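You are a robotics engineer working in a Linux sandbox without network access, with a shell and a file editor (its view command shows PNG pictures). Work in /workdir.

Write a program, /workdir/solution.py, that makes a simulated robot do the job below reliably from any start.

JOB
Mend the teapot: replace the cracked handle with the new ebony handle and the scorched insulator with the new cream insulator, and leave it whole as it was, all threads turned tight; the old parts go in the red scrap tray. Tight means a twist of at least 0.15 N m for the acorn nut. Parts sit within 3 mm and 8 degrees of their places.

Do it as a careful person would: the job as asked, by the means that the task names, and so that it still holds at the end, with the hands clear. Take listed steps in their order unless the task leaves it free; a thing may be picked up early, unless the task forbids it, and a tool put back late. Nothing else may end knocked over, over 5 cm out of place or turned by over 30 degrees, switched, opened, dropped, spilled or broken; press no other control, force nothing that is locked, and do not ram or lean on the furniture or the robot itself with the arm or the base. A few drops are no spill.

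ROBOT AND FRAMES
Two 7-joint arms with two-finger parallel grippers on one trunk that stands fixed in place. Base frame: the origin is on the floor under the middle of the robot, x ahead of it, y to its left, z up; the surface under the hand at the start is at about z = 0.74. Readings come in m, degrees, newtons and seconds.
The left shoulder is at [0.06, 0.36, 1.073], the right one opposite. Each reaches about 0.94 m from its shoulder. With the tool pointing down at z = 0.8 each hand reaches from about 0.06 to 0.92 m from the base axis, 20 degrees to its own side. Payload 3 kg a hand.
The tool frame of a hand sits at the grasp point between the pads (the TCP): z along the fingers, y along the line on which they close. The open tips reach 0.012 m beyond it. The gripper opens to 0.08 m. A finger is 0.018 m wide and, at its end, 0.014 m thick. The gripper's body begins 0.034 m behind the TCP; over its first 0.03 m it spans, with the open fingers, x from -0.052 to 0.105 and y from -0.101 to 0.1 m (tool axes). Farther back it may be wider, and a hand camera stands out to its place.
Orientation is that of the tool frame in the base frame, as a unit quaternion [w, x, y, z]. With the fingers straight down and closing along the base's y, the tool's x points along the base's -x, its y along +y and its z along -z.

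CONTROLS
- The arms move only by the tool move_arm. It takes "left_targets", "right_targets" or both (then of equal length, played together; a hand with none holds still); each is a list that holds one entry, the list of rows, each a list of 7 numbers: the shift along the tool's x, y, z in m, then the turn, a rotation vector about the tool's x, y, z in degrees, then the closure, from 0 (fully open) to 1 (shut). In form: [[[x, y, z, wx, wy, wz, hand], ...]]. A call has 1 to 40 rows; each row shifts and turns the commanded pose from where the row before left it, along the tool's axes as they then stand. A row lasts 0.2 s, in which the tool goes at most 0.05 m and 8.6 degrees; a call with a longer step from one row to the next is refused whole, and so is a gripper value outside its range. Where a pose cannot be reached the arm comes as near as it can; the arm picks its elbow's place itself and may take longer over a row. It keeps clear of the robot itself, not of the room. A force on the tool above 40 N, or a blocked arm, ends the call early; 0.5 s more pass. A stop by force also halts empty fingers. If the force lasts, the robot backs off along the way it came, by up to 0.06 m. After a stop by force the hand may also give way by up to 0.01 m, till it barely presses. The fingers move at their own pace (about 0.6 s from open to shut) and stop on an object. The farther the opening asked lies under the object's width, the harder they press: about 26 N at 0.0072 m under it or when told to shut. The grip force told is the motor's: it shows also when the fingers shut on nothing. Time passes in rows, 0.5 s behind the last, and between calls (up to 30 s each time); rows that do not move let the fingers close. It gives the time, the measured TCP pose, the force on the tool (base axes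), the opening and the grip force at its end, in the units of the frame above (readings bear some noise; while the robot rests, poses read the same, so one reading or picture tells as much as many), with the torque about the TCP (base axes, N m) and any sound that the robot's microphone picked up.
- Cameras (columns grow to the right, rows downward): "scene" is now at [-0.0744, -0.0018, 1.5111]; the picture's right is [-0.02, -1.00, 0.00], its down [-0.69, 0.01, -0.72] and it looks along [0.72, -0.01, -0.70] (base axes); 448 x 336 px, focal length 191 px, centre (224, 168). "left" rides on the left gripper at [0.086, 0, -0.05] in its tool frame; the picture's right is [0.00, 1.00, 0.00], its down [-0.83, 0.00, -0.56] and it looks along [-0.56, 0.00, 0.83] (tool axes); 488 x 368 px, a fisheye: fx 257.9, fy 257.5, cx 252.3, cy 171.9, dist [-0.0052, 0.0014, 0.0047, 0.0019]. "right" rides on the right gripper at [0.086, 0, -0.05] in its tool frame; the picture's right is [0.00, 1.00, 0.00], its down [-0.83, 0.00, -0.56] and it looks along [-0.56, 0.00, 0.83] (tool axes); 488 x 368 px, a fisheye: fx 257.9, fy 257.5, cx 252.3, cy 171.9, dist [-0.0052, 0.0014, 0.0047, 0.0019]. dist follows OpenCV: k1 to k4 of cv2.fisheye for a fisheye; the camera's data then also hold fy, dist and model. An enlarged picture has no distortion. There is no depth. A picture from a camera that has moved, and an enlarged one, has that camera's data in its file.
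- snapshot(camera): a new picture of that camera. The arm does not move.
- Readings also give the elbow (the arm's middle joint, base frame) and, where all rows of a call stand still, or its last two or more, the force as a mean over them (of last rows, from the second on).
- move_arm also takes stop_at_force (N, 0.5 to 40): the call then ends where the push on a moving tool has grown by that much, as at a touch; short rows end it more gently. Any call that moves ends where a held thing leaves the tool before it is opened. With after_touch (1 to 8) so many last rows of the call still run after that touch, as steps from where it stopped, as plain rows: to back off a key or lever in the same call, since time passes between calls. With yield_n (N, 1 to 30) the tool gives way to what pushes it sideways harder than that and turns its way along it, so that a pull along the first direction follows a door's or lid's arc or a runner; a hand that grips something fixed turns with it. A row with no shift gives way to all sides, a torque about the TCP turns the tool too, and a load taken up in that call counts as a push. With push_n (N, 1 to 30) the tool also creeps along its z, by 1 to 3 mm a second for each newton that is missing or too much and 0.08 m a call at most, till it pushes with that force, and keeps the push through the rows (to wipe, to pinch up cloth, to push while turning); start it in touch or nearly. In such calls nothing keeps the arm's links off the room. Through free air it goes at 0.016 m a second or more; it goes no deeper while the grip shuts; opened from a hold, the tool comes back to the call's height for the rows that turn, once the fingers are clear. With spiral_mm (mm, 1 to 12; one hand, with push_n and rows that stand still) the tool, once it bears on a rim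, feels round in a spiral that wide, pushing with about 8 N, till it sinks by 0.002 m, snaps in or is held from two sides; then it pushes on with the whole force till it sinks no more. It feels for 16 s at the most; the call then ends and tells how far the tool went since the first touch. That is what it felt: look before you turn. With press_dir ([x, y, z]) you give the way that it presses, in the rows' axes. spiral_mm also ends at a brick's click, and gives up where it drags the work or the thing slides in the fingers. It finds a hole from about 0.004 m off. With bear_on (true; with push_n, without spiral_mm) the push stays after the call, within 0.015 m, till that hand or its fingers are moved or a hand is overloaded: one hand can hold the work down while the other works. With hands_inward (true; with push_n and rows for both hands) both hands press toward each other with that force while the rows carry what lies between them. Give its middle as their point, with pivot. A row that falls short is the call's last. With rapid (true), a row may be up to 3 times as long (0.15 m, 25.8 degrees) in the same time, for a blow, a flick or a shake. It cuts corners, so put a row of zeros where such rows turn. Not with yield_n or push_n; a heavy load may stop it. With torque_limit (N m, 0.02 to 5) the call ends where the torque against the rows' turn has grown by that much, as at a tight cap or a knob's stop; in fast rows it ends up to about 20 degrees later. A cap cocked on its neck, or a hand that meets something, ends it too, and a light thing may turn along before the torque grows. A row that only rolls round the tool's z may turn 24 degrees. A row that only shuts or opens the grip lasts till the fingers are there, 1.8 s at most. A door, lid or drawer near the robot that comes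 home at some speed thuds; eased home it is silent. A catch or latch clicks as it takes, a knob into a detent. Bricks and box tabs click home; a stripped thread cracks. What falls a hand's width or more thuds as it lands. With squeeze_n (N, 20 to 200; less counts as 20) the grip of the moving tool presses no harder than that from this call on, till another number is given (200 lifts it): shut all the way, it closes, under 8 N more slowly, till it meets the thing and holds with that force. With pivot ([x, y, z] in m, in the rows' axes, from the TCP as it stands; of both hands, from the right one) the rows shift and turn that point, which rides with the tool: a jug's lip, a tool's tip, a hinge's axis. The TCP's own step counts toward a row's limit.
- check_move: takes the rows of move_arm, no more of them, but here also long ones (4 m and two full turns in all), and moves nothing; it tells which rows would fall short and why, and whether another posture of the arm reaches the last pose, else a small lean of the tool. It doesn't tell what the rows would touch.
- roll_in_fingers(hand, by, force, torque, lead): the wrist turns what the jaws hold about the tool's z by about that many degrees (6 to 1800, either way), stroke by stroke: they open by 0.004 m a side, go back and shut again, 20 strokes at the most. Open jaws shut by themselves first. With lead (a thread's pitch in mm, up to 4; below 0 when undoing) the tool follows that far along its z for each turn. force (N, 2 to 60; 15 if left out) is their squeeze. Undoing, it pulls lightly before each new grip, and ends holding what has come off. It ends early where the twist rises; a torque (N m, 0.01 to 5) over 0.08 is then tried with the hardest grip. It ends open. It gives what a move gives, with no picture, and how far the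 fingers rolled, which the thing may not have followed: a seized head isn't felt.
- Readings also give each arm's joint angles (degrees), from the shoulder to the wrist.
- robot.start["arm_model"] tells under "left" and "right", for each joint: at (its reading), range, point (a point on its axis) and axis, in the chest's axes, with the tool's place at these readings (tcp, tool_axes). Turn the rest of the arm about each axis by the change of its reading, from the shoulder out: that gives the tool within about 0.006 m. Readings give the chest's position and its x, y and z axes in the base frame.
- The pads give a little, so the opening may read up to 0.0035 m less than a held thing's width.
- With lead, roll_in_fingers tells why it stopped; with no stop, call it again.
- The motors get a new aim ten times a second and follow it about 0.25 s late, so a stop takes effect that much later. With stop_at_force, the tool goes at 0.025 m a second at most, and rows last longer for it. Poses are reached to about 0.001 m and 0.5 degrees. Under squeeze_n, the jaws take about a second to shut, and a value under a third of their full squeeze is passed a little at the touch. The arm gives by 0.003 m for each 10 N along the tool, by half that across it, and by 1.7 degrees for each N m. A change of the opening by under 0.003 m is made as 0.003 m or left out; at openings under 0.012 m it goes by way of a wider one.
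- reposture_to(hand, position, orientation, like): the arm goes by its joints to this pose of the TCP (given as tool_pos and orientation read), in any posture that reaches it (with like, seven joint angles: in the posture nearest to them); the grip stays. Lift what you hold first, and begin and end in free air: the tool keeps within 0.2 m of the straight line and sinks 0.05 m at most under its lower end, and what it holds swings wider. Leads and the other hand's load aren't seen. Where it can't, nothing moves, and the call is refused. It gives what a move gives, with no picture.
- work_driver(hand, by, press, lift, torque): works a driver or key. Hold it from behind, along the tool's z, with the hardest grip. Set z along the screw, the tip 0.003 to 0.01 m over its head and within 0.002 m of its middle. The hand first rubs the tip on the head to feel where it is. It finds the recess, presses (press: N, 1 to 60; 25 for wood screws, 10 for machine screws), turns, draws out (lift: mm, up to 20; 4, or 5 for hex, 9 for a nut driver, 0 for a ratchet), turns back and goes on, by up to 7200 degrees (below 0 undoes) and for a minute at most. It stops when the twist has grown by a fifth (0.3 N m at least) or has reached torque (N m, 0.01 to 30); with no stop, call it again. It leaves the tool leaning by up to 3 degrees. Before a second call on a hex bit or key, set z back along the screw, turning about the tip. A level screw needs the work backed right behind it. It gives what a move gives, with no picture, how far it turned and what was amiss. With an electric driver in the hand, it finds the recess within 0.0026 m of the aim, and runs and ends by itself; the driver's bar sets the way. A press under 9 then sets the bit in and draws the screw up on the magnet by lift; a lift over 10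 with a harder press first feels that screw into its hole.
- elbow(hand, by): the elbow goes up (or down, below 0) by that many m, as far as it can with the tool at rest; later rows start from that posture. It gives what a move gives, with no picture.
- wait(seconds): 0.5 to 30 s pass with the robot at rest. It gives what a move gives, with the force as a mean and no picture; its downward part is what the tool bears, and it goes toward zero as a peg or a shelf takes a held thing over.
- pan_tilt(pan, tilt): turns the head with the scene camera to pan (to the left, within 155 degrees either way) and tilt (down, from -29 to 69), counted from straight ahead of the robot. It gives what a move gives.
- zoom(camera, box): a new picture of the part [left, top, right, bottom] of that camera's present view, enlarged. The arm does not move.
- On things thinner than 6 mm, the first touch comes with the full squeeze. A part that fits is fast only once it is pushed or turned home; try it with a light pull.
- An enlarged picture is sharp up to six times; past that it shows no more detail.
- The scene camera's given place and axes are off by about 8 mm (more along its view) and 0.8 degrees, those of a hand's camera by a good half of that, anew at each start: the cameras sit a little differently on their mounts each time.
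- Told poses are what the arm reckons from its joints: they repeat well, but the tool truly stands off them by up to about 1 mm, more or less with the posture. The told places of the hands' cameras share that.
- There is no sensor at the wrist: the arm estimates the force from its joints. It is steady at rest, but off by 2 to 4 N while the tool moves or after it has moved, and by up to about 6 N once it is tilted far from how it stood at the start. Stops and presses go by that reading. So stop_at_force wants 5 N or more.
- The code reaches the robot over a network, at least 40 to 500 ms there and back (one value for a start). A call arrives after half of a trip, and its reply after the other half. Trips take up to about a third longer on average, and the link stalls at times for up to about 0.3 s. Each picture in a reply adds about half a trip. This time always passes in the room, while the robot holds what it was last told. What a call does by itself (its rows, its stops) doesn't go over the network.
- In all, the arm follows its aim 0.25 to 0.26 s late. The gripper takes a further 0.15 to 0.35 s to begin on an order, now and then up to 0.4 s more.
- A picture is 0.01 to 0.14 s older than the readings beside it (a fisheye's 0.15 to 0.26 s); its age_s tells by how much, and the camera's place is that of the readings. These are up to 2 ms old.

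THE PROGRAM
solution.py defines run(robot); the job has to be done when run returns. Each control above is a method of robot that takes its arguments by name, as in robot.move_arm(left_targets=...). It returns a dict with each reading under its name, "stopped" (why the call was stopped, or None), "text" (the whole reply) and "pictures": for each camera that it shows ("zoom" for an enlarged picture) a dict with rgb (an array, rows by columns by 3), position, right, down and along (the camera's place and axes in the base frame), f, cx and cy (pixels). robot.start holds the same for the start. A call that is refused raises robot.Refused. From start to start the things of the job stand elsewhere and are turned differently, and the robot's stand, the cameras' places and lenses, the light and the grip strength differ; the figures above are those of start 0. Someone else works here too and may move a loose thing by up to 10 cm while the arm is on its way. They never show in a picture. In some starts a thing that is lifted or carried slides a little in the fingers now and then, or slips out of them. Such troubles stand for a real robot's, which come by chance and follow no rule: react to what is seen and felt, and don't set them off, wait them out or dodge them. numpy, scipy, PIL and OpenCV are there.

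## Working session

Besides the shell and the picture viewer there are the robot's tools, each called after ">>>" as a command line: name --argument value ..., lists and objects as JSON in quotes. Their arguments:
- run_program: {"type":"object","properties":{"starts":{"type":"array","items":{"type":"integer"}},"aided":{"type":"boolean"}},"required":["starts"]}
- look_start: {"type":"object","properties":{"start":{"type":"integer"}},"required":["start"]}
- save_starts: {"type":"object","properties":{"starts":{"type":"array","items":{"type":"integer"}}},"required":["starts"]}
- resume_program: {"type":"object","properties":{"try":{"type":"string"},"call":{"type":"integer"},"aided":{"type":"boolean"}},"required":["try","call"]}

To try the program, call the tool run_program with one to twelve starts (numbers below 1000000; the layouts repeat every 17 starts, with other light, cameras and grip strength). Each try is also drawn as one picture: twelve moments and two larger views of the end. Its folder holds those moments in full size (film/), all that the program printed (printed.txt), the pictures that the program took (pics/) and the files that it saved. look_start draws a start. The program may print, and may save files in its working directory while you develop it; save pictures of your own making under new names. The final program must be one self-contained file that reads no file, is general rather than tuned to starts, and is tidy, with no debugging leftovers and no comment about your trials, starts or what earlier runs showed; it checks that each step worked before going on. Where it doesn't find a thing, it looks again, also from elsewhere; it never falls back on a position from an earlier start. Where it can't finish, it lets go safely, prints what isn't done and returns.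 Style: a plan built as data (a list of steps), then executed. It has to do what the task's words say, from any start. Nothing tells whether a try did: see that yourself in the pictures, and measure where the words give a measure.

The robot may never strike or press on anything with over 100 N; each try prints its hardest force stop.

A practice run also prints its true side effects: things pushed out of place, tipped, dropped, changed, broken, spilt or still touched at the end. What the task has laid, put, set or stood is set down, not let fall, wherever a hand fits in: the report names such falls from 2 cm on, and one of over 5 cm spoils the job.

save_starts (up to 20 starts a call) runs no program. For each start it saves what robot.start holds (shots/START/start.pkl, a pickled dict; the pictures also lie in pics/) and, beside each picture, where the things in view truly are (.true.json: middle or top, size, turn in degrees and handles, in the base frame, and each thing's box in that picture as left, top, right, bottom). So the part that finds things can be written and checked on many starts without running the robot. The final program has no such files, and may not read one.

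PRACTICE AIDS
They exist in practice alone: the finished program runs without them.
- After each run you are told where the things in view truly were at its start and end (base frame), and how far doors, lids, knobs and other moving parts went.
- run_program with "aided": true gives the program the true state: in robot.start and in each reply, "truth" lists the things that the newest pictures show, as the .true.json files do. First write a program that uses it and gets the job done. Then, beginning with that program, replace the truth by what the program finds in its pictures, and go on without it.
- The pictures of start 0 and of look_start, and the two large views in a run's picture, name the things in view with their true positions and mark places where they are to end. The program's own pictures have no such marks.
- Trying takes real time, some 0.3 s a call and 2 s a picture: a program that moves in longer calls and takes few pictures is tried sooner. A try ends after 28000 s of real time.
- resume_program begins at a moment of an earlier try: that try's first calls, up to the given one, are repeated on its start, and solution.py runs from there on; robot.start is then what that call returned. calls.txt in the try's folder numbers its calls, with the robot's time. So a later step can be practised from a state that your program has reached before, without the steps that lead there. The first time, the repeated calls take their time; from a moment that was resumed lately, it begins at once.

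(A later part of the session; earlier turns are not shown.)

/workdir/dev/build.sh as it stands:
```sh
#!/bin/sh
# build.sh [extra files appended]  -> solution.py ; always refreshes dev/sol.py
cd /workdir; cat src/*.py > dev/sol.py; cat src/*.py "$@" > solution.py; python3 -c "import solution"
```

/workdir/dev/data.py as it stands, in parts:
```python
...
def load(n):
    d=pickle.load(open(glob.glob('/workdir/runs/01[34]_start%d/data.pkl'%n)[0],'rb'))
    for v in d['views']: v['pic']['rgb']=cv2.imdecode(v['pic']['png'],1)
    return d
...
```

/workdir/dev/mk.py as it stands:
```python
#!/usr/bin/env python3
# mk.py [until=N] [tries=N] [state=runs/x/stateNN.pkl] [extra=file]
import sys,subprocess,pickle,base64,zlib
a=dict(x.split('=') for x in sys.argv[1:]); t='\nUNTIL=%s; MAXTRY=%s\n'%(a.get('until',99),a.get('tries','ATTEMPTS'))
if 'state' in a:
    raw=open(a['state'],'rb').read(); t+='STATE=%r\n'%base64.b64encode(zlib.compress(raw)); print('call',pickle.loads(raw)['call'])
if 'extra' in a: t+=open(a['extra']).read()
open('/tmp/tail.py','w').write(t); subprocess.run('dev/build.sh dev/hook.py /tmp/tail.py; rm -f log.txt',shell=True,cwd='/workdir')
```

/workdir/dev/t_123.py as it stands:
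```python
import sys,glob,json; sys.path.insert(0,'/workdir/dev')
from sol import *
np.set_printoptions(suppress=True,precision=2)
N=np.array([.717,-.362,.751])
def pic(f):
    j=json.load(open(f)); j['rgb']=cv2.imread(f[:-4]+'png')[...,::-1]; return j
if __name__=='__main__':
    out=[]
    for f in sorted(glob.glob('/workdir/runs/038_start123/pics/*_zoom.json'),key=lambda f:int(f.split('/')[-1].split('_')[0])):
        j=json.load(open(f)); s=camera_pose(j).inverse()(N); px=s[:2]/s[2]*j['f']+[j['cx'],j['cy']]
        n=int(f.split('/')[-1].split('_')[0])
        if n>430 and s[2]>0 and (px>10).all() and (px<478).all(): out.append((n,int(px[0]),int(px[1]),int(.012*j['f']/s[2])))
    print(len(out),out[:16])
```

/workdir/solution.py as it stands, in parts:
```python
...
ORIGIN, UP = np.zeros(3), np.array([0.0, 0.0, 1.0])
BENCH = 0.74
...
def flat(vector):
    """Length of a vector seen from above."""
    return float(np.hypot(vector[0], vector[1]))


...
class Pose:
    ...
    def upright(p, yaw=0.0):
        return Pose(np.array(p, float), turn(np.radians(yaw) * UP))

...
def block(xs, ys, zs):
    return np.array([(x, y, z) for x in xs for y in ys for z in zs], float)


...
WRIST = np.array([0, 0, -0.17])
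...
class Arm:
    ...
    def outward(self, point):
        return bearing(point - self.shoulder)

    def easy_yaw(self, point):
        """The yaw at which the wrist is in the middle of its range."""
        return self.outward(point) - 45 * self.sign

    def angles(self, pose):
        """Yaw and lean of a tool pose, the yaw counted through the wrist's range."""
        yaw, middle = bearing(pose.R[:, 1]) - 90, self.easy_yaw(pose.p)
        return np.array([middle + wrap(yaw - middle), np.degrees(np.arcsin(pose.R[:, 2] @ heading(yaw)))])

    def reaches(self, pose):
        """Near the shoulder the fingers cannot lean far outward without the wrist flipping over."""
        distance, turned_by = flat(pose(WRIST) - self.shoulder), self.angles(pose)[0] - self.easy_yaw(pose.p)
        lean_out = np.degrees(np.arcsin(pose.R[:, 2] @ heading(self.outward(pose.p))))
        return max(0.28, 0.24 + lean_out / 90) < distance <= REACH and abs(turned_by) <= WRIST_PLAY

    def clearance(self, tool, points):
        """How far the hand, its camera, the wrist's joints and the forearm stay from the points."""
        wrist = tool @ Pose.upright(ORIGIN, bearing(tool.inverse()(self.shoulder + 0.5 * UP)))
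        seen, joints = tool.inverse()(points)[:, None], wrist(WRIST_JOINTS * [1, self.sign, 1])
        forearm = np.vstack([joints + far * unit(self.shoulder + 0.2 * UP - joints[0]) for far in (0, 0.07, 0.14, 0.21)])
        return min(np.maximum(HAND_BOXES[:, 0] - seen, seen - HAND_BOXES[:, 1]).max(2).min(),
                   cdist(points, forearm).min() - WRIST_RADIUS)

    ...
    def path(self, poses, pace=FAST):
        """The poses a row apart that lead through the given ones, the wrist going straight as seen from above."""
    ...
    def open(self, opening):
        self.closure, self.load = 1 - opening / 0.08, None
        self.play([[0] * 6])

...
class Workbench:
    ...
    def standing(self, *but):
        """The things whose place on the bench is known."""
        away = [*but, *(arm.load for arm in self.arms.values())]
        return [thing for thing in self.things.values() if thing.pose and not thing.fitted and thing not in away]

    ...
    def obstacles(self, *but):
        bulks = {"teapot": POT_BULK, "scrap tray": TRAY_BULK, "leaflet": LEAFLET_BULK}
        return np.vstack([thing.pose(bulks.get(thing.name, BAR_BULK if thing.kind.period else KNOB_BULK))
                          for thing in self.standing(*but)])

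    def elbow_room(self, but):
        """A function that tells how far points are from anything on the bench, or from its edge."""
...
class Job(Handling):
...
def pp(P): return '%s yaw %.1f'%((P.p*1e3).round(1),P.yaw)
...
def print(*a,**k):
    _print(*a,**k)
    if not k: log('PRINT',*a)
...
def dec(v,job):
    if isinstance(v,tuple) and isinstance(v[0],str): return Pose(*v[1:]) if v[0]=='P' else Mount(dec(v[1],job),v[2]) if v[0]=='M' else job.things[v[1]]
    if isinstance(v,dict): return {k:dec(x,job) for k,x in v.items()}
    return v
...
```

```bash
cd /workdir && cat > /tmp/t.py <<'E'
import sys,pickle,os; sys.path.insert(0,'/workdir'); sys.path.insert(0,'/workdir/dev'); os.chdir('/tmp')
from solution import *
S=pickle.load(open('/workdir/runs/045_start202/state13.pkl','rb'))
class R: start=pickle.load(open('/workdir/shots/0/start.pkl','rb'))
job=Job(R); job.__dict__.update(dec(S['job'],job))
for k,a in S['things'].items(): job.things[k].__dict__.update(dec(a,job))
th=job.things['new insulator']; th.pose=Pose.upright((.873,.030,.74))
for t in job.standing(): print(t.name,pp(t.pose))
arm=job.arms['left']
for pot in (job.pot.pose,Pose.upright((.668,.045,.74),80),Pose.upright((.56,.0,.74),90)):
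  job.pot.pose=pot
  for lean in (-33,-39):
    for dy in (180,160):
      tool=Pose.tool(th.pose.p+.017*UP,arm.outward(th.pose.p)+dy,lean)
      print(lean,dy,arm.reaches(tool),round(flat(tool(WRIST)-arm.shoulder),3),round(arm.angles(tool)[0]-arm.easy_yaw(tool.p)),{t.name:round(1e3*arm.clearance(tool,job.obstacles(*[o for o in job.standing() if o is not t]))) for t in job.standing(th) if t.name in('teapot','leaflet')})
room=job.elbow_room(job.pot)
for x in np.arange(.48,.72,.024): print('%.3f'%x,(room(block([x],np.arange(-.1,.22,.024),[BENCH]))*1e3).round())
E
python /tmp/t.py
```

```text
teapot [661.8 102.4 740.2] yaw 98.5
scrap tray [ 801.3 -241.9  740. ] yaw 86.8
leaflet [973.4  91.4 740. ] yaw -2.2
ebony handle [853.7 374.5 740. ] yaw 176.7
new insulator [873.  30. 740.] yaw 0.0
cracked handle [ 815.3 -240.4  744. ] yaw 86.8
scorched insulator [ 775.9 -270.6  744. ] yaw 0.0
left nut [739.8 310.5 740. ] yaw -4.2
right nut [669.7 -72.2 740. ] yaw 0.0
-33 180 False 0.785 -135 {'teapot': -35, 'leaflet': 50}
-33 160 False 0.791 -155 {'teapot': -25, 'leaflet': 35}
-39 180 True 0.77 -135 {'teapot': -39, 'leaflet': 48}
-39 160 False 0.778 -155 {'teapot': -30, 'leaflet': 39}
-33 180 False 0.785 -135 {'teapot': -36, 'leaflet': 50}
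-33 160 False 0.791 -155 {'teapot': -21, 'leaflet': 35}
-39 180 True 0.77 -135 {'teapot': -38, 'leaflet': 48}
-39 160 False 0.778 -155 {'teapot': -25, 'leaflet': 39}
-33 180 False 0.785 -135 {'teapot': -5, 'leaflet': 50}
-33 160 False 0.791 -155 {'teapot': 42, 'leaflet': 35}
-39 180 True 0.77 -135 {'teapot': -20, 'leaflet': 48}
-39 160 False 0.778 -155 {'teapot': 34, 'leaflet': 39}
0.480 [0. 0. 0. 0. 0. 0. 0. 0. 0. 0. 0. 0. 0. 0.]
0.504 [0. 0. 0. 0. 0. 0. 0. 0. 0. 0. 0. 0. 0. 0.]
0.528 [0. 0. 0. 0. 0. 0. 0. 0. 0. 0. 0. 0. 0. 0.]
0.552 [0. 0. 0. 0. 0. 0. 0. 0. 0. 0. 0. 0. 0. 0.]
0.576 [10.  9. 10.  8. 10. 10. 10.  8.  8.  8.  8.  8.  8.  8.]
0.600 [35. 33. 35. 33. 34. 35. 35. 33. 32. 32. 32. 32. 32. 32.]
0.624 [39. 32. 35. 49. 59. 60. 60. 58. 57. 57. 57. 57. 57. 57.]
0.648 [23. 10. 16. 36. 58. 82. 82. 80. 80. 80. 80. 80. 80. 80.]
0.672 [ 15.   0.   8.  32.  55.  80. 105. 105. 105. 105. 105. 105. 105. 105.]
0.696 [ 24.  12.  19.  38.  59.  84. 109. 128. 128. 128. 128. 128. 118.  93.]
```

```bash
cd /workdir && dev/build.sh && rm -f log.txt && cp solution.py /tmp/solution_v10.py && rm -rf /tmp/src_v10 && cp -r src /tmp/src_v10 && grep -c "dev hook" solution.py
```

```text
0
```

>>> run_program --starts '[300,301,302,303,304,305,306,307,308,309,310,311]'

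```text
start 300: the program ran to its end; ended at 1480 s after 671 calls; force stops 4, the hardest at 58 N; side effects: none; picture: runs/047_start300/film.png
truly, at the start (base frame, m): silver teapot middle [0.619, 0.042, 0.822], turned -140.0 degrees; cream insulator middle [0.702, 0.304, 0.745], turned -20.0 degrees; cream insulator middle [0.566, -0.003, 0.873], turned -140.0 degrees; ebony handle middle [0.771, 0.22, 0.748], turned 87.0 degrees; acorn nut middle [0.634, 0.053, 0.906], turned -140.0 degrees; acorn nut middle [0.566, -0.003, 0.906], turned -140.0 degrees; cracked handle middle [0.6, 0.025, 0.887], turned -140.0 degrees; scorched insulator middle [0.634, 0.053, 0.873], turned -140.0 degrees; pot scrap top [0.7, -0.24, 0.744], turned -93.0 degrees; red scrap tray middle [0.7, -0.24, 0.752], turned -93.0 degrees
truly, at the end (base frame, m): silver teapot middle [0.599, 0.05, 0.822], turned -86.0 degrees; cream insulator middle [0.702, 0.304, 0.745], turned -20.0 degrees; cream insulator middle [0.604, -0.018, 0.873], turned -86.0 degrees; ebony handle middle [0.771, 0.22, 0.748], turned 87.0 degrees; acorn nut middle [0.68, 0.209, 0.751], turned -15.0 degrees; acorn nut middle [0.58, -0.19, 0.751], turned -78.0 degrees; cracked handle middle [0.559, -0.29, 0.751], turned -172.0 degrees; scorched insulator middle [0.598, 0.07, 0.873], turned -86.0 degrees; pot scrap top [0.7, -0.24, 0.744], turned -93.0 degrees; drip pan middle [0.535, 0.62, 0.745], turned -90.0 degrees; drip pan middle [0.535, 0.71, 0.745], turned -90.0 degrees; candle cup middle [0.625, 0.63, 0.758], turned -90.0 degrees; candle cup middle [0.625, 0.705, 0.758], turned -90.0 degrees
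lay the cracked handle in the tray: the cracked handle has left the fingers
lay the cracked handle in the tray: the left arm was stopped: stopped in row 9 (left hand): the force on the tool passed its limit at 46 N (the readings are from after the stop); the commanded pose is now the measured one
lay the cracked handle in the tray: the left arm was stopped: stopped in row 3 (left hand): the force on the tool passed its limit at 58 N (the readings are from after the stop); the commanded pose is now the measured one
lay the cracked handle in the tray: the left arm was stopped: stopped in row 9 (left hand): the force on the tool passed its limit at 47 N (the readings are from after the stop); the commanded pose is now the measured one
lay the cracked handle in the tray: the left arm was stopped: stopped in row 2 (left hand): the force on the tool passed its limit at 50 N (the readings are from after the stop); the commanded pose is now the measured one
lay the cracked handle in the tray: the right fingers shut on 0 mm, not on 22 mm
lay the cracked handle in the tray: the cracked handle cannot be got at
Not done: lay the cracked handle in the tray; lay the scorched insulator in the tray; fit the new insulator; fit the ebony handle; turn the left nut on tight; turn the right nut on tight; stand the teapot back in its place; see that the old parts still lie in the tray; clear the hands

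start 301: the program ran to its end; ended at 1016 s after 507 calls; force stops 0; side effects: none; picture: runs/047_start301/film.png
truly, at the start (base frame, m): silver teapot middle [0.615, 0.131, 0.822], turned -81.0 degrees; cream insulator middle [0.438, 0.392, 0.745], turned -10.0 degrees; cream insulator middle [0.627, 0.062, 0.873], turned -81.0 degrees; ebony handle middle [0.594, 0.47, 0.748], turned -93.0 degrees; acorn nut middle [0.612, 0.149, 0.906], turned -81.0 degrees; acorn nut middle [0.627, 0.062, 0.906], turned -81.0 degrees; cracked handle middle [0.619, 0.106, 0.887], turned -81.0 degrees; scorched insulator middle [0.612, 0.149, 0.873], turned -81.0 degrees; pot scrap top [0.6, -0.14, 0.744], turned -93.0 degrees; red scrap tray middle [0.6, -0.14, 0.752], turned -93.0 degrees
truly, at the end (base frame, m): silver teapot middle [0.614, 0.131, 0.822], turned -81.0 degrees; cream insulator middle [0.61, 0.149, 0.873], turned 2.0 degrees; cream insulator middle [0.626, 0.063, 0.873], turned -82.0 degrees; ebony handle middle [0.619, 0.106, 0.887], turned 99.0 degrees; acorn nut middle [0.611, 0.149, 0.906], turned 171.0 degrees; acorn nut middle [0.625, 0.062, 0.906], turned -7.0 degrees; cracked handle middle [0.615, -0.141, 0.752], turned -93.0 degrees; scorched insulator middle [0.574, -0.169, 0.749], turned -96.0 degrees; pot scrap top [0.6, -0.14, 0.744], turned -93.0 degrees; drip pan middle [0.435, 0.72, 0.745], turned -90.0 degrees; candle cup middle [0.525, 0.73, 0.758], turned -90.0 degrees; gilt nozzle middle [0.61, 0.73, 0.751], turned -90.0 degrees; candle cup middle [0.525, 0.805, 0.758], turned -90.0 degrees; drip pan middle [0.435, 0.81, 0.745], turned -90.0 degrees
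fit the new insulator: the new insulator is no longer where it was seen
The left nut holds against 0.35 N m.
The right nut holds against 0.45 N m.
The teapot is mended.

start 302: the program ran to its end; ended at 1057 s after 542 calls; force stops 0; side effects: none; picture: runs/047_start302/film.png
truly, at the start (base frame, m): silver teapot middle [0.497, 0.067, 0.822], turned -54.0 degrees; cream insulator middle [0.645, 0.093, 0.745], turned 41.0 degrees; cream insulator middle [0.538, 0.011, 0.873], turned -54.0 degrees; ebony handle middle [0.449, 0.303, 0.748], turned 7.0 degrees; acorn nut middle [0.486, 0.082, 0.906], turned -54.0 degrees; acorn nut middle [0.538, 0.011, 0.906], turned -54.0 degrees; cracked handle middle [0.512, 0.046, 0.887], turned -54.0 degrees; scorched insulator middle [0.486, 0.082, 0.873], turned -54.0 degrees; pot scrap top [0.6, -0.24, 0.744], turned -93.0 degrees; red scrap tray middle [0.6, -0.24, 0.752], turned -93.0 degrees
truly, at the end (base frame, m): silver teapot middle [0.503, 0.057, 0.822], turned -53.0 degrees; cream insulator middle [0.491, 0.071, 0.873], turned 99.0 degrees; cream insulator middle [0.544, 0.001, 0.873], turned -52.0 degrees; ebony handle middle [0.518, 0.038, 0.887], turned -54.0 degrees; acorn nut middle [0.491, 0.072, 0.906], turned 151.0 degrees; acorn nut middle [0.544, 0.001, 0.906], turned 31.0 degrees; cracked handle middle [0.615, -0.241, 0.752], turned -93.0 degrees; scorched insulator middle [0.573, -0.269, 0.749], turned -93.0 degrees; pot scrap top [0.6, -0.24, 0.744], turned -93.0 degrees; drip pan middle [0.435, 0.62, 0.745], turned -90.0 degrees; candle cup middle [0.525, 0.63, 0.758], turned -90.0 degrees; drip pan middle [0.435, 0.71, 0.745], turned -90.0 degrees; candle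 cup middle [0.525, 0.705, 0.758], turned -90.0 degrees; gilt nozzle middle [0.61, 0.63, 0.751], turned -90.0 degrees; gilt nozzle middle [0.61, 0.705, 0.751], turned -90.0 degrees; red candle middle [0.695, 0.65, 0.785], turned -90.0 degrees
fit the new insulator: the new insulator is no longer where it was seen
The left nut holds against 0.52 N m.
The right nut holds against 0.19 N m.
The teapot is mended.

start 303: the program ran to its end; ended at 908 s after 501 calls; force stops 0; side effects: none; picture: runs/047_start303/film.png
truly, at the start (base frame, m): silver teapot middle [0.626, 0.177, 0.822], turned -87.0 degrees; cream insulator middle [0.463, 0.368, 0.745], turned 50.0 degrees; cream insulator middle [0.629, 0.107, 0.873], turned -87.0 degrees; ebony handle middle [0.639, 0.308, 0.748], turned 177.0 degrees; acorn nut middle [0.625, 0.195, 0.906], turned -87.0 degrees; acorn nut middle [0.629, 0.107, 0.906], turned -87.0 degrees; cracked handle middle [0.627, 0.151, 0.887], turned -87.0 degrees; scorched insulator middle [0.625, 0.195, 0.873], turned -87.0 degrees; pot scrap top [0.6, -0.14, 0.744], turned -93.0 degrees; red scrap tray middle [0.6, -0.14, 0.752], turned -93.0 degrees; teapot leaflet middle [0.851, 0.167, 0.873], turned -92.0 degrees
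truly, at the end (base frame, m): silver teapot middle [0.627, 0.177, 0.822], turned -87.0 degrees; cream insulator middle [0.626, 0.196, 0.873], turned 51.0 degrees; cream insulator middle [0.63, 0.108, 0.873], turned -89.0 degrees; ebony handle middle [0.628, 0.152, 0.887], turned 93.0 degrees; acorn nut middle [0.626, 0.196, 0.906], turned -150.0 degrees; acorn nut middle [0.63, 0.108, 0.906], turned -13.0 degrees; cracked handle middle [0.616, -0.141, 0.752], turned -93.0 degrees; scorched insulator middle [0.572, -0.169, 0.749], turned -85.0 degrees; pot scrap top [0.6, -0.14, 0.744], turned -93.0 degrees; drip pan middle [0.435, 0.72, 0.745], turned -90.0 degrees; candle cup middle [0.525, 0.73, 0.758], turned -90.0 degrees; drip pan middle [0.435, 0.81, 0.745], turned -90.0 degrees; gilt nozzle middle [0.61, 0.73, 0.751], turned -90.0 degrees; candle cup middle [0.525, 0.805, 0.758], turned -90.0 degrees
The left nut holds against 0.40 N m.
The right nut holds against 0.24 N m.
The teapot is mended.

start 304: the program ran to its end; ended at 1100 s after 599 calls; force stops 0; side effects: none; picture: runs/047_start304/film.png
truly, at the start (base frame, m): silver teapot middle [0.705, 0.152, 0.822], turned -121.0 degrees; cream insulator middle [0.81, -0.028, 0.745], turned -143.0 degrees; cream insulator middle [0.67, 0.092, 0.873], turned -121.0 degrees; ebony handle middle [0.854, 0.375, 0.748], turned 177.0 degrees; acorn nut middle [0.715, 0.168, 0.906], turned -121.0 degrees; acorn nut middle [0.67, 0.092, 0.906], turned -121.0 degrees; cracked handle middle [0.692, 0.13, 0.887], turned -121.0 degrees; scorched insulator middle [0.715, 0.168, 0.873], turned -121.0 degrees; pot scrap top [0.8, -0.24, 0.744], turned -93.0 degrees; red scrap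 tray middle [0.8, -0.24, 0.752], turned -93.0 degrees
truly, at the end (base frame, m): silver teapot middle [0.704, 0.153, 0.822], turned -120.0 degrees; cream insulator middle [0.669, 0.092, 0.873], turned -116.0 degrees; ebony handle middle [0.691, 0.131, 0.887], turned 59.0 degrees; acorn nut middle [0.713, 0.169, 0.906], turned -3.0 degrees; acorn nut middle [0.669, 0.093, 0.906], turned 80.0 degrees; cracked handle middle [0.818, -0.243, 0.752], turned -93.0 degrees; scorched insulator middle [0.774, -0.269, 0.749], turned -92.0 degrees; pot scrap top [0.8, -0.24, 0.744], turned -93.0 degrees; drip pan middle [0.635, 0.62, 0.745], turned -90.0 degrees
take off the left nut: the left nut has left the fingers
take off the left nut: the fingers met something on their way to the left nut
turn the left nut on tight: the left nut has left the fingers
The left nut holds against 0.37 N m.
The right nut holds against 0.48 N m.
The teapot is mended.

start 305: the program ran to its end; ended at 1007 s after 559 calls; force stops 0; side effects: none; picture: runs/047_start305/film.png
truly, at the start (base frame, m): silver teapot middle [0.679, 0.247, 0.822], turned -45.0 degrees; cream insulator middle [0.585, 0.017, 0.745], turned -91.0 degrees; cream insulator middle [0.729, 0.198, 0.873], turned -45.0 degrees; ebony handle middle [0.916, 0.439, 0.748], turned 33.0 degrees; acorn nut middle [0.666, 0.26, 0.906], turned -45.0 degrees; acorn nut middle [0.729, 0.198, 0.906], turned -45.0 degrees; cracked handle middle [0.697, 0.229, 0.887], turned -45.0 degrees; scorched insulator middle [0.666, 0.26, 0.873], turned -45.0 degrees; pot scrap top [0.7, -0.14, 0.744], turned -93.0 degrees; red scrap tray middle [0.7, -0.14, 0.752], turned -93.0 degrees
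truly, at the end (base frame, m): silver teapot middle [0.681, 0.245, 0.822], turned -45.0 degrees; cream insulator middle [0.668, 0.259, 0.873], turned -120.0 degrees; cream insulator middle [0.73, 0.197, 0.873], turned -45.0 degrees; ebony handle middle [0.699, 0.228, 0.887], turned -45.0 degrees; acorn nut middle [0.668, 0.258, 0.906], turned -69.0 degrees; acorn nut middle [0.73, 0.196, 0.906], turned 31.0 degrees; cracked handle middle [0.715, -0.141, 0.752], turned -93.0 degrees; scorched insulator middle [0.672, -0.169, 0.749], turned -95.0 degrees; pot scrap top [0.699, -0.143, 0.744], turned -93.0 degrees; drip pan middle [0.535, 0.72, 0.745], turned -90.0 degrees; candle cup middle [0.625, 0.73, 0.758], turned -90.0 degrees
take off the left nut: the left nut has left the fingers
The left nut holds against 0.30 N m.
The right nut holds against 0.42 N m.
The teapot is mended.

start 306: the program ran to its end; ended at 948 s after 520 calls; force stops 0; side effects: none; picture: runs/047_start306/film.png
truly, at the start (base frame, m): silver teapot middle [0.669, 0.107, 0.822], turned -142.0 degrees; cream insulator middle [0.845, 0.268, 0.745], turned 77.0 degrees; cream insulator middle [0.615, 0.064, 0.873], turned -142.0 degrees; ebony handle middle [0.802, 0.366, 0.748], turned 82.0 degrees; acorn nut middle [0.684, 0.119, 0.906], turned -142.0 degrees; acorn nut middle [0.615, 0.064, 0.906], turned -142.0 degrees; cracked handle middle [0.649, 0.091, 0.887], turned -142.0 degrees; scorched insulator middle [0.684, 0.119, 0.873], turned -142.0 degrees; pot scrap top [0.75, -0.14, 0.744], turned -93.0 degrees; red scrap tray middle [0.75, -0.14, 0.752], turned -93.0 degrees
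truly, at the end (base frame, m): silver teapot middle [0.67, 0.107, 0.822], turned -143.0 degrees; cream insulator middle [0.685, 0.118, 0.873], turned 53.0 degrees; cream insulator middle [0.615, 0.065, 0.873], turned -144.0 degrees; ebony handle middle [0.649, 0.091, 0.887], turned -143.0 degrees; acorn nut middle [0.685, 0.118, 0.906], turned 161.0 degrees; acorn nut middle [0.615, 0.065, 0.906], turned -72.0 degrees; cracked handle middle [0.766, -0.141, 0.752], turned -93.0 degrees; scorched insulator middle [0.723, -0.169, 0.749], turned -92.0 degrees; pot scrap top [0.75, -0.14, 0.744], turned -93.0 degrees; drip pan middle [0.585, 0.72, 0.745], turned -90.0 degrees
lay the cracked handle in the tray: the cracked handle has left the fingers
The left nut holds against 0.45 N m.
The right nut holds against 0.32 N m.
The teapot is mended.

start 307: the program ran to its end; ended at 1153 s after 550 calls; force stops 0; side effects: none; picture: runs/047_start307/film.png
truly, at the start (base frame, m): silver teapot middle [0.726, -0.056, 0.822], turned -95.0 degrees; cream insulator middle [0.517, 0.112, 0.745], turned 123.0 degrees; ebony handle middle [0.615, 0.273, 0.748], turned 34.0 degrees; acorn nut middle [0.728, -0.037, 0.906], turned -95.0 degrees; acorn nut middle [0.72, -0.125, 0.906], turned -95.0 degrees; cracked handle middle [0.724, -0.081, 0.887], turned -95.0 degrees; pot scrap top [0.7, -0.29, 0.744], turned -93.0 degrees; red scrap tray middle [0.7, -0.29, 0.752], turned -93.0 degrees
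truly, at the end (base frame, m): silver teapot middle [0.728, -0.057, 0.822], turned -96.0 degrees; cream insulator middle [0.73, -0.039, 0.873], turned 143.0 degrees; cream insulator middle [0.721, -0.125, 0.873], turned -97.0 degrees; ebony handle middle [0.725, -0.082, 0.887], turned -96.0 degrees; acorn nut middle [0.73, -0.038, 0.906], turned -28.0 degrees; acorn nut middle [0.72, -0.126, 0.906], turned -61.0 degrees; cracked handle middle [0.716, -0.291, 0.752], turned -93.0 degrees; scorched insulator middle [0.672, -0.319, 0.749], turned -93.0 degrees; pot scrap top [0.7, -0.29, 0.744], turned -93.0 degrees; drip pan middle [0.535, 0.57, 0.745], turned -90.0 degrees; drip pan middle [0.535, 0.66, 0.745], turned -90.0 degrees; candle cup middle [0.625, 0.58, 0.758], turned -90.0 degrees; candle cup middle [0.625, 0.655, 0.758], turned -90.0 degrees
The left nut holds against 0.54 N m.
The right nut holds against 0.38 N m.
The teapot is mended.

start 308: the program ran to its end; ended at 928 s after 498 calls; force stops 0; side effects: none; picture: runs/047_start308/film.png
truly, at the start (base frame, m): silver teapot middle [0.71, 0.094, 0.822], turned -101.0 degrees; cream insulator middle [0.79, -0.059, 0.745], turned -45.0 degrees; cream insulator middle [0.696, 0.026, 0.873], turned -101.0 degrees; ebony handle middle [0.726, 0.339, 0.748], turned 100.0 degrees; acorn nut middle [0.714, 0.112, 0.906], turned -101.0 degrees; acorn nut middle [0.696, 0.026, 0.906], turned -101.0 degrees; cracked handle middle [0.705, 0.069, 0.887], turned -101.0 degrees; scorched insulator middle [0.714, 0.112, 0.873], turned -101.0 degrees; pot scrap top [0.75, -0.24, 0.744], turned -93.0 degrees; red scrap tray middle [0.75, -0.24, 0.752], turned -93.0 degrees
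truly, at the end (base frame, m): silver teapot middle [0.709, 0.094, 0.822], turned -102.0 degrees; cream insulator middle [0.695, 0.026, 0.873], turned -101.0 degrees; ebony handle middle [0.705, 0.07, 0.887], turned 78.0 degrees; acorn nut middle [0.713, 0.112, 0.906], turned 78.0 degrees; acorn nut middle [0.694, 0.026, 0.906], turned 45.0 degrees; cracked handle middle [0.767, -0.242, 0.752], turned -93.0 degrees; scorched insulator middle [0.724, -0.27, 0.749], turned -93.0 degrees; pot scrap top [0.75, -0.24, 0.744], turned -93.0 degrees; drip pan middle [0.585, 0.62, 0.745], turned -90.0 degrees; drip pan middle [0.585, 0.71, 0.745], turned -90.0 degrees
The left nut holds against 0.58 N m.
The right nut holds against 0.44 N m.
The teapot is mended.

start 309: the program ran to its end; ended at 908 s after 496 calls; force stops 0; side effects: none; picture: runs/047_start309/film.png
truly, at the start (base frame, m): silver teapot middle [0.533, 0.243, 0.822], turned -115.0 degrees; cream insulator middle [0.678, 0.219, 0.745], turned -81.0 degrees; cream insulator middle [0.504, 0.18, 0.873], turned -115.0 degrees; ebony handle middle [0.56, 0.417, 0.748], turned 163.0 degrees; acorn nut middle [0.541, 0.26, 0.906], turned -115.0 degrees; acorn nut middle [0.504, 0.18, 0.906], turned -115.0 degrees; cracked handle middle [0.522, 0.22, 0.887], turned -115.0 degrees; scorched insulator middle [0.541, 0.26, 0.873], turned -115.0 degrees; pot scrap top [0.65, -0.14, 0.744], turned -93.0 degrees; red scrap tray middle [0.65, -0.14, 0.752], turned -93.0 degrees
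truly, at the end (base frame, m): silver teapot middle [0.532, 0.243, 0.822], turned -115.0 degrees; cream insulator middle [0.504, 0.18, 0.873], turned -116.0 degrees; ebony handle middle [0.522, 0.22, 0.887], turned 65.0 degrees; acorn nut middle [0.539, 0.26, 0.906], turned 168.0 degrees; acorn nut middle [0.503, 0.18, 0.906], turned 165.0 degrees; cracked handle middle [0.665, -0.141, 0.752], turned -93.0 degrees; scorched insulator middle [0.624, -0.169, 0.749], turned 86.0 degrees; pot scrap top [0.65, -0.14, 0.744], turned -93.0 degrees; drip pan middle [0.485, 0.72, 0.745], turned -90.0 degrees; candle cup middle [0.575, 0.73, 0.758], turned -90.0 degrees; drip pan middle [0.485, 0.81, 0.745], turned -90.0 degrees
The left nut holds against 0.20 N m.
The right nut holds against 0.54 N m.
The teapot is mended.

start 310: the program ran to its end; ended at 983 s after 537 calls; force stops 0; side effects: none; picture: runs/047_start310/film.png
truly, at the start (base frame, m): silver teapot middle [0.731, 0.005, 0.822], turned -143.0 degrees; cream insulator middle [0.883, 0.093, 0.745], turned 171.0 degrees; cream insulator middle [0.676, -0.037, 0.873], turned -143.0 degrees; ebony handle middle [0.727, 0.354, 0.748], turned 108.0 degrees; acorn nut middle [0.746, 0.016, 0.906], turned -143.0 degrees; acorn nut middle [0.676, -0.037, 0.906], turned -143.0 degrees; cracked handle middle [0.711, -0.011, 0.887], turned -143.0 degrees; scorched insulator middle [0.746, 0.016, 0.873], turned -143.0 degrees; pot scrap top [0.8, -0.24, 0.744], turned -93.0 degrees
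truly, at the end (base frame, m): silver teapot middle [0.731, 0.005, 0.822], turned -144.0 degrees; cream insulator middle [0.746, 0.016, 0.873], turned 17.0 degrees; cream insulator middle [0.676, -0.036, 0.873], turned -144.0 degrees; ebony handle middle [0.711, -0.01, 0.887], turned 37.0 degrees; acorn nut middle [0.746, 0.016, 0.906], turned 150.0 degrees; acorn nut middle [0.675, -0.036, 0.906], turned -17.0 degrees; cracked handle middle [0.815, -0.241, 0.752], turned -93.0 degrees; scorched insulator middle [0.773, -0.269, 0.749], turned -92.0 degrees; pot scrap top [0.8, -0.24, 0.744], turned -93.0 degrees; drip pan middle [0.635, 0.62, 0.745], turned -90.0 degrees
fit the new insulator: the left arm falls short
The left nut holds against 0.41 N m.
The right nut holds against 0.22 N m.
The teapot is mended.

start 311: the program ran to its end; ended at 1014 s after 552 calls; force stops 1, the hardest at 40 N; side effects: none; picture: runs/047_start311/film.png
truly, at the start (base frame, m): silver teapot middle [0.718, 0.114, 0.822], turned -113.0 degrees; cream insulator middle [0.56, 0.162, 0.745], turned 17.0 degrees; cream insulator middle [0.691, 0.05, 0.873], turned -113.0 degrees; ebony handle middle [0.494, 0.363, 0.748], turned -150.0 degrees; acorn nut middle [0.725, 0.131, 0.906], turned -113.0 degrees; acorn nut middle [0.691, 0.05, 0.906], turned -113.0 degrees; cracked handle middle [0.708, 0.091, 0.887], turned -113.0 degrees; scorched insulator middle [0.725, 0.131, 0.873], turned -113.0 degrees; pot scrap top [0.65, -0.14, 0.744], turned -93.0 degrees; red scrap tray middle [0.65, -0.14, 0.752], turned -93.0 degrees
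truly, at the end (base frame, m): silver teapot middle [0.717, 0.114, 0.822], turned -113.0 degrees; cream insulator middle [0.725, 0.13, 0.873], turned -7.0 degrees; cream insulator middle [0.691, 0.05, 0.873], turned -113.0 degrees; ebony handle middle [0.708, 0.091, 0.887], turned 67.0 degrees; acorn nut middle [0.725, 0.131, 0.906], turned 85.0 degrees; acorn nut middle [0.69, 0.05, 0.906], turned -16.0 degrees; cracked handle middle [0.665, -0.14, 0.752], turned -93.0 degrees; scorched insulator middle [0.623, -0.169, 0.749], turned -93.0 degrees; pot scrap top [0.65, -0.14, 0.744], turned -93.0 degrees; drip pan middle [0.485, 0.72, 0.745], turned -90.0 degrees; candle cup middle [0.575, 0.73, 0.758], turned -90.0 degrees
fit the ebony handle: the ebony handle has left the fingers
The left nut holds against 0.36 N m.
The right nut holds against 0.20 N m.
The teapot is mended.
```

```bash
cd /workdir && ls runs/047_start300 runs/047_start300/film | head -30; ls runs/047_start300/pics | wc -l; grep -n -i "stop" runs/047_start300/calls.txt | grep -v stop_at_force | cut -c1-220 | head; sed -n 200,204p runs/047_start300/calls.txt | cut -c1-260; cat dev/replay.py | head -50
```

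```text
runs/047_start300:
calls.txt
film
film.png
pics
printed.txt
solution.py

runs/047_start300/film:
00_0s.png
01_50s.png
02_95s.png
03_158s.png
04_253s.png
05_355s.png
06_535s.png
07_702s.png
08_842s.png
09_1037s.png
10_1213s.png
11_1480s.png
278
200 448.4 s move_arm
201 450.3 s move_arm
202 451.8 s move_arm
203 453.0 s move_arm
204 457.9 s move_arm
# replay.py run -> state pickle after the first five steps, computed from a clean run's pictures
import sys,pickle; sys.path.insert(0,'/workdir/dev')
from t_123 import *
class Replay:
    class Refused(Exception): pass
    def __init__(s,run):
        P=f'/workdir/runs/{run}/pics/'; s.F=sorted(glob.glob(P+'*_zoom.json'),key=lambda f:int(f.split('/')[-1].split('_')[0]))
        n=int(run.split('start')[1]); s.start=pickle.load(open(f'/workdir/shots/{n}/start.pkl','rb')); s.d=dict(s.start,stopped=None)
    def pan_tilt(s,**k): pass
    def snapshot(s,**k): return s.start
    def zoom(s,**k): return dict(pictures=dict(zoom=pic(s.F.pop(0))))
    def move_arm(s,**kw):
        a='left' if 'left_targets' in kw else 'right'; P=s.job.arms[a].pose
        for r in kw[a+'_targets'][0]: P=P.nudged(np.r_[r[:3],np.radians(r[3:6])])
        x,y,z,w=Rotation.from_matrix(P.R).as_quat(); s.d.update({a+'_tool_pos':P.p,a+'_orientation':[w,x,y,z],a+'_opening':.08*(1-r[6])}); return s.d
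def enc(v):
    if isinstance(v,Pose): return ('P',v.p,v.R)
    if isinstance(v,Mount): return ('M',enc(v.error),v.doubt)
    if isinstance(v,Thing): return ('T',v.name)
    if isinstance(v,dict): return {k:enc(x) for k,x in v.items() if k not in('robot','other','arms','things','portraits','panorama','rgb','kind')}
    return v
r=Replay(sys.argv[1]); job=r.job=Job(r)
for step in PLAN[:8]: step[1](job,*step[2:])
print(job.pot.pose.p*1e3,job.pot.pose.yaw,job.tray.pose.p*1e3,[a.mount.error.p*1e3 for a in job.arms.values()])
pickle.dump(dict(next=8,call=0,job=enc(job.__dict__),arms={k:enc(a.__dict__) for k,a in job.arms.items()},things={k:enc(a.__dict__) for k,a in job.things.items()}),open(f'/workdir/runs/{sys.argv[1]}/state08.pkl','wb'))
```

View /workdir/runs/047_start300/film.png

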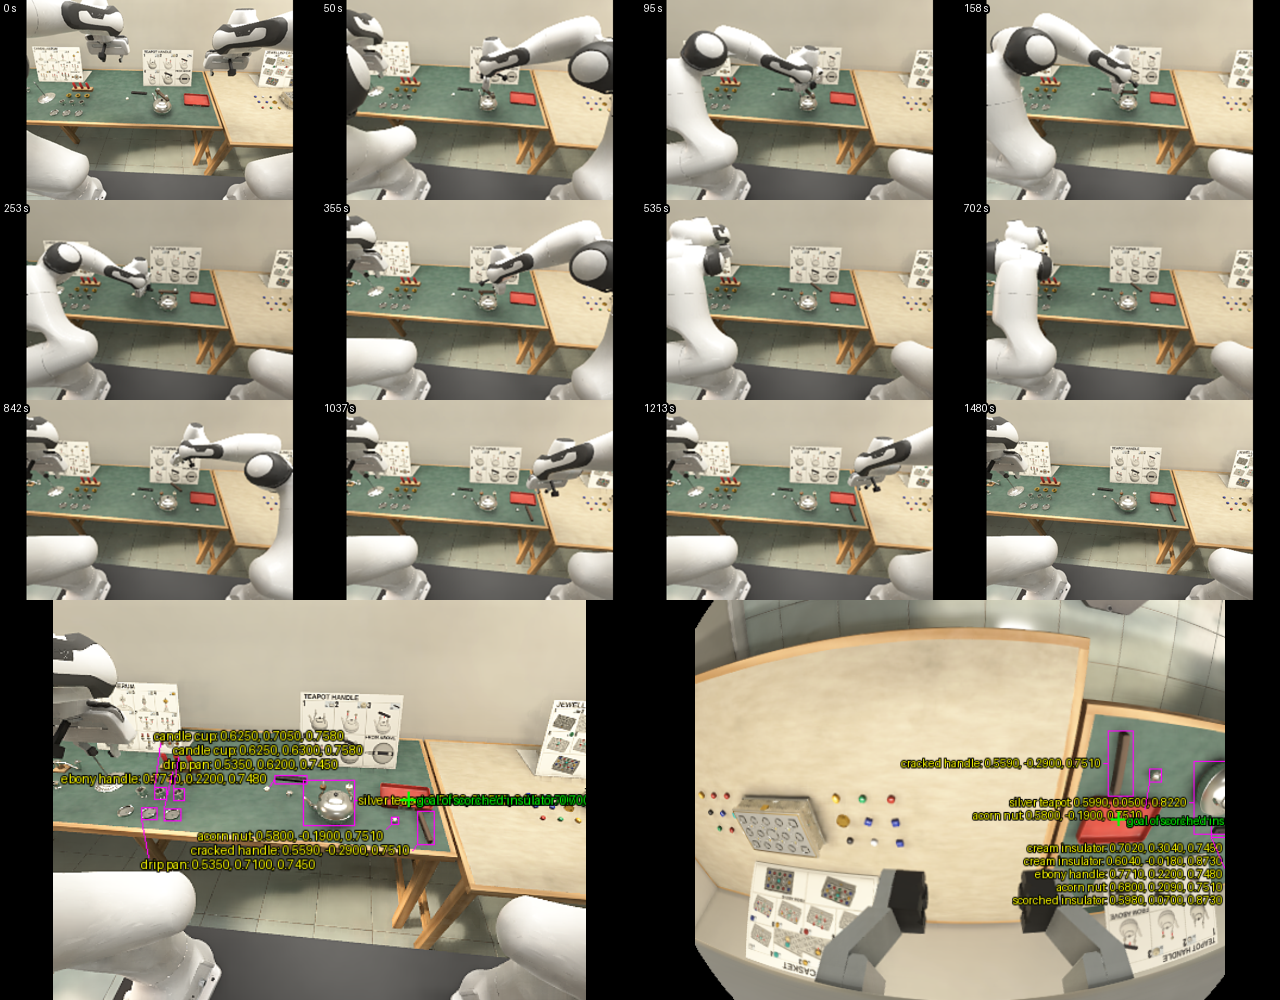

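```bash
cd /workdir && python - <<'E'
import cv2,numpy as np
a=[cv2.imread('runs/047_start300/film/%s.png'%n) for n in('06_535s','07_702s')]
print(a[0].shape)
h,w=a[0].shape[:2]
c=[cv2.resize(x[int(h*.33):int(h*.62),int(w*.45):int(w*.74)],(448,336),interpolation=cv2.INTER_CUBIC) for x in a]
cv2.imwrite('/tmp/v.png',np.hstack([cv2.resize(a[1],(448,336)),c[0]]))
E
python dev/mk.py until=15 tries=7
```

```text
(400, 640, 3)
```

View /tmp/v.png

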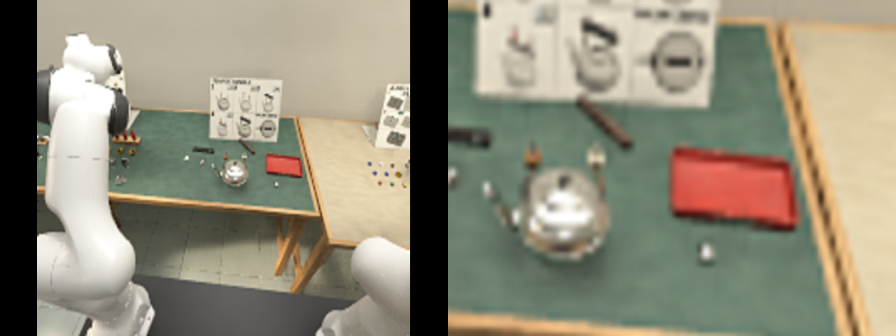

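>>> run_program --starts '[300,311]' --aided true

```text
start 300: the program ran to its end; ended at 643 s after 289 calls; force stops 0; side effects: none; picture: runs/048_start300/film.png
truly, at the start (base frame, m): silver teapot middle [0.619, 0.042, 0.822], turned -140.0 degrees; cream insulator middle [0.702, 0.304, 0.745], turned -20.0 degrees; cream insulator middle [0.566, -0.003, 0.873], turned -140.0 degrees; ebony handle middle [0.771, 0.22, 0.748], turned 87.0 degrees; acorn nut middle [0.634, 0.053, 0.906], turned -140.0 degrees; acorn nut middle [0.566, -0.003, 0.906], turned -140.0 degrees; cracked handle middle [0.6, 0.025, 0.887], turned -140.0 degrees; scorched insulator middle [0.634, 0.053, 0.873], turned -140.0 degrees; pot scrap top [0.7, -0.24, 0.744], turned -93.0 degrees; red scrap tray middle [0.7, -0.24, 0.752], turned -93.0 degrees
truly, at the end (base frame, m): silver teapot middle [0.599, 0.051, 0.822], turned -90.0 degrees; cream insulator middle [0.599, 0.07, 0.873], turned -14.0 degrees; cream insulator middle [0.6, -0.018, 0.873], turned -88.0 degrees; ebony handle middle [0.6, 0.025, 0.887], turned 90.0 degrees; acorn nut middle [0.68, 0.211, 0.751], turned -18.0 degrees; acorn nut middle [0.581, -0.17, 0.751], turned -81.0 degrees; cracked handle middle [0.717, -0.239, 0.752], turned -93.0 degrees; scorched insulator middle [0.673, -0.269, 0.749], turned -92.0 degrees; pot scrap top [0.7, -0.24, 0.744], turned -93.0 degrees; red scrap tray middle [0.7, -0.24, 0.752], turned -93.0 degrees; teapot leaflet middle [0.972, -0.011, 0.873], turned -89.0 degrees
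wall 966 cpu 18

start 311: the program ran to its end; ended at 1444 s after 822 calls; force stops 0; side effects: pot handle is still touched; picture: runs/048_start311/film.png
truly, at the start (base frame, m): silver teapot middle [0.718, 0.114, 0.822], turned -113.0 degrees; cream insulator middle [0.56, 0.162, 0.745], turned 17.0 degrees; cream insulator middle [0.691, 0.05, 0.873], turned -113.0 degrees; ebony handle middle [0.494, 0.363, 0.748], turned -150.0 degrees; acorn nut middle [0.725, 0.131, 0.906], turned -113.0 degrees; acorn nut middle [0.691, 0.05, 0.906], turned -113.0 degrees; cracked handle middle [0.708, 0.091, 0.887], turned -113.0 degrees; scorched insulator middle [0.725, 0.131, 0.873], turned -113.0 degrees; pot scrap top [0.65, -0.14, 0.744], turned -93.0 degrees; red scrap tray middle [0.65, -0.14, 0.752], turned -93.0 degrees
truly, at the end (base frame, m): silver teapot middle [0.625, 0.062, 0.822], turned -57.0 degrees; cream insulator middle [0.616, 0.078, 0.873], turned 63.0 degrees; cream insulator middle [0.663, 0.005, 0.873], turned -58.0 degrees; ebony handle middle [0.756, 0.645, 1.064], turned -158.0 degrees; acorn nut middle [0.641, 0.269, 0.751], turned 8.0 degrees; acorn nut middle [0.524, -0.131, 0.751], turned -74.0 degrees; cracked handle middle [0.666, -0.141, 0.752], turned -93.0 degrees; scorched insulator middle [0.623, -0.17, 0.749], turned -95.0 degrees; pot scrap top [0.65, -0.14, 0.744], turned -93.0 degrees; red candle middle [0.745, 0.75, 0.785], turned -90.0 degrees; red candle middle [0.745, 0.805, 0.785], turned -90.0 degrees; gilt nozzle middle [0.66, 0.73, 0.751], turned -90.0 degrees; red candle middle [0.745, 0.86, 0.785], turned -90.0 degrees; gilt nozzle middle [0.66, 0.805, 0.751], turned -90.0 degrees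; candle cup middle [0.575, 0.73, 0.758], turned -90.0 degrees; candle cup middle [0.575, 0.805, 0.758], turned -90.0 degrees
fit the ebony handle: the ebony handle has left the fingers
fit the ebony handle: the left fingers shut on 16 mm, not on 22 mm
fit the ebony handle: the fingers met something on their way to the ebony handle
fit the ebony handle: the teapot is not to be seen
fit the ebony handle: the ebony handle has left the fingers
fit the ebony handle: the teapot is not to be seen
fit the ebony handle: the teapot is not to be seen
FAILED 14 fit the ebony handle
wall 1882 cpu 64
```

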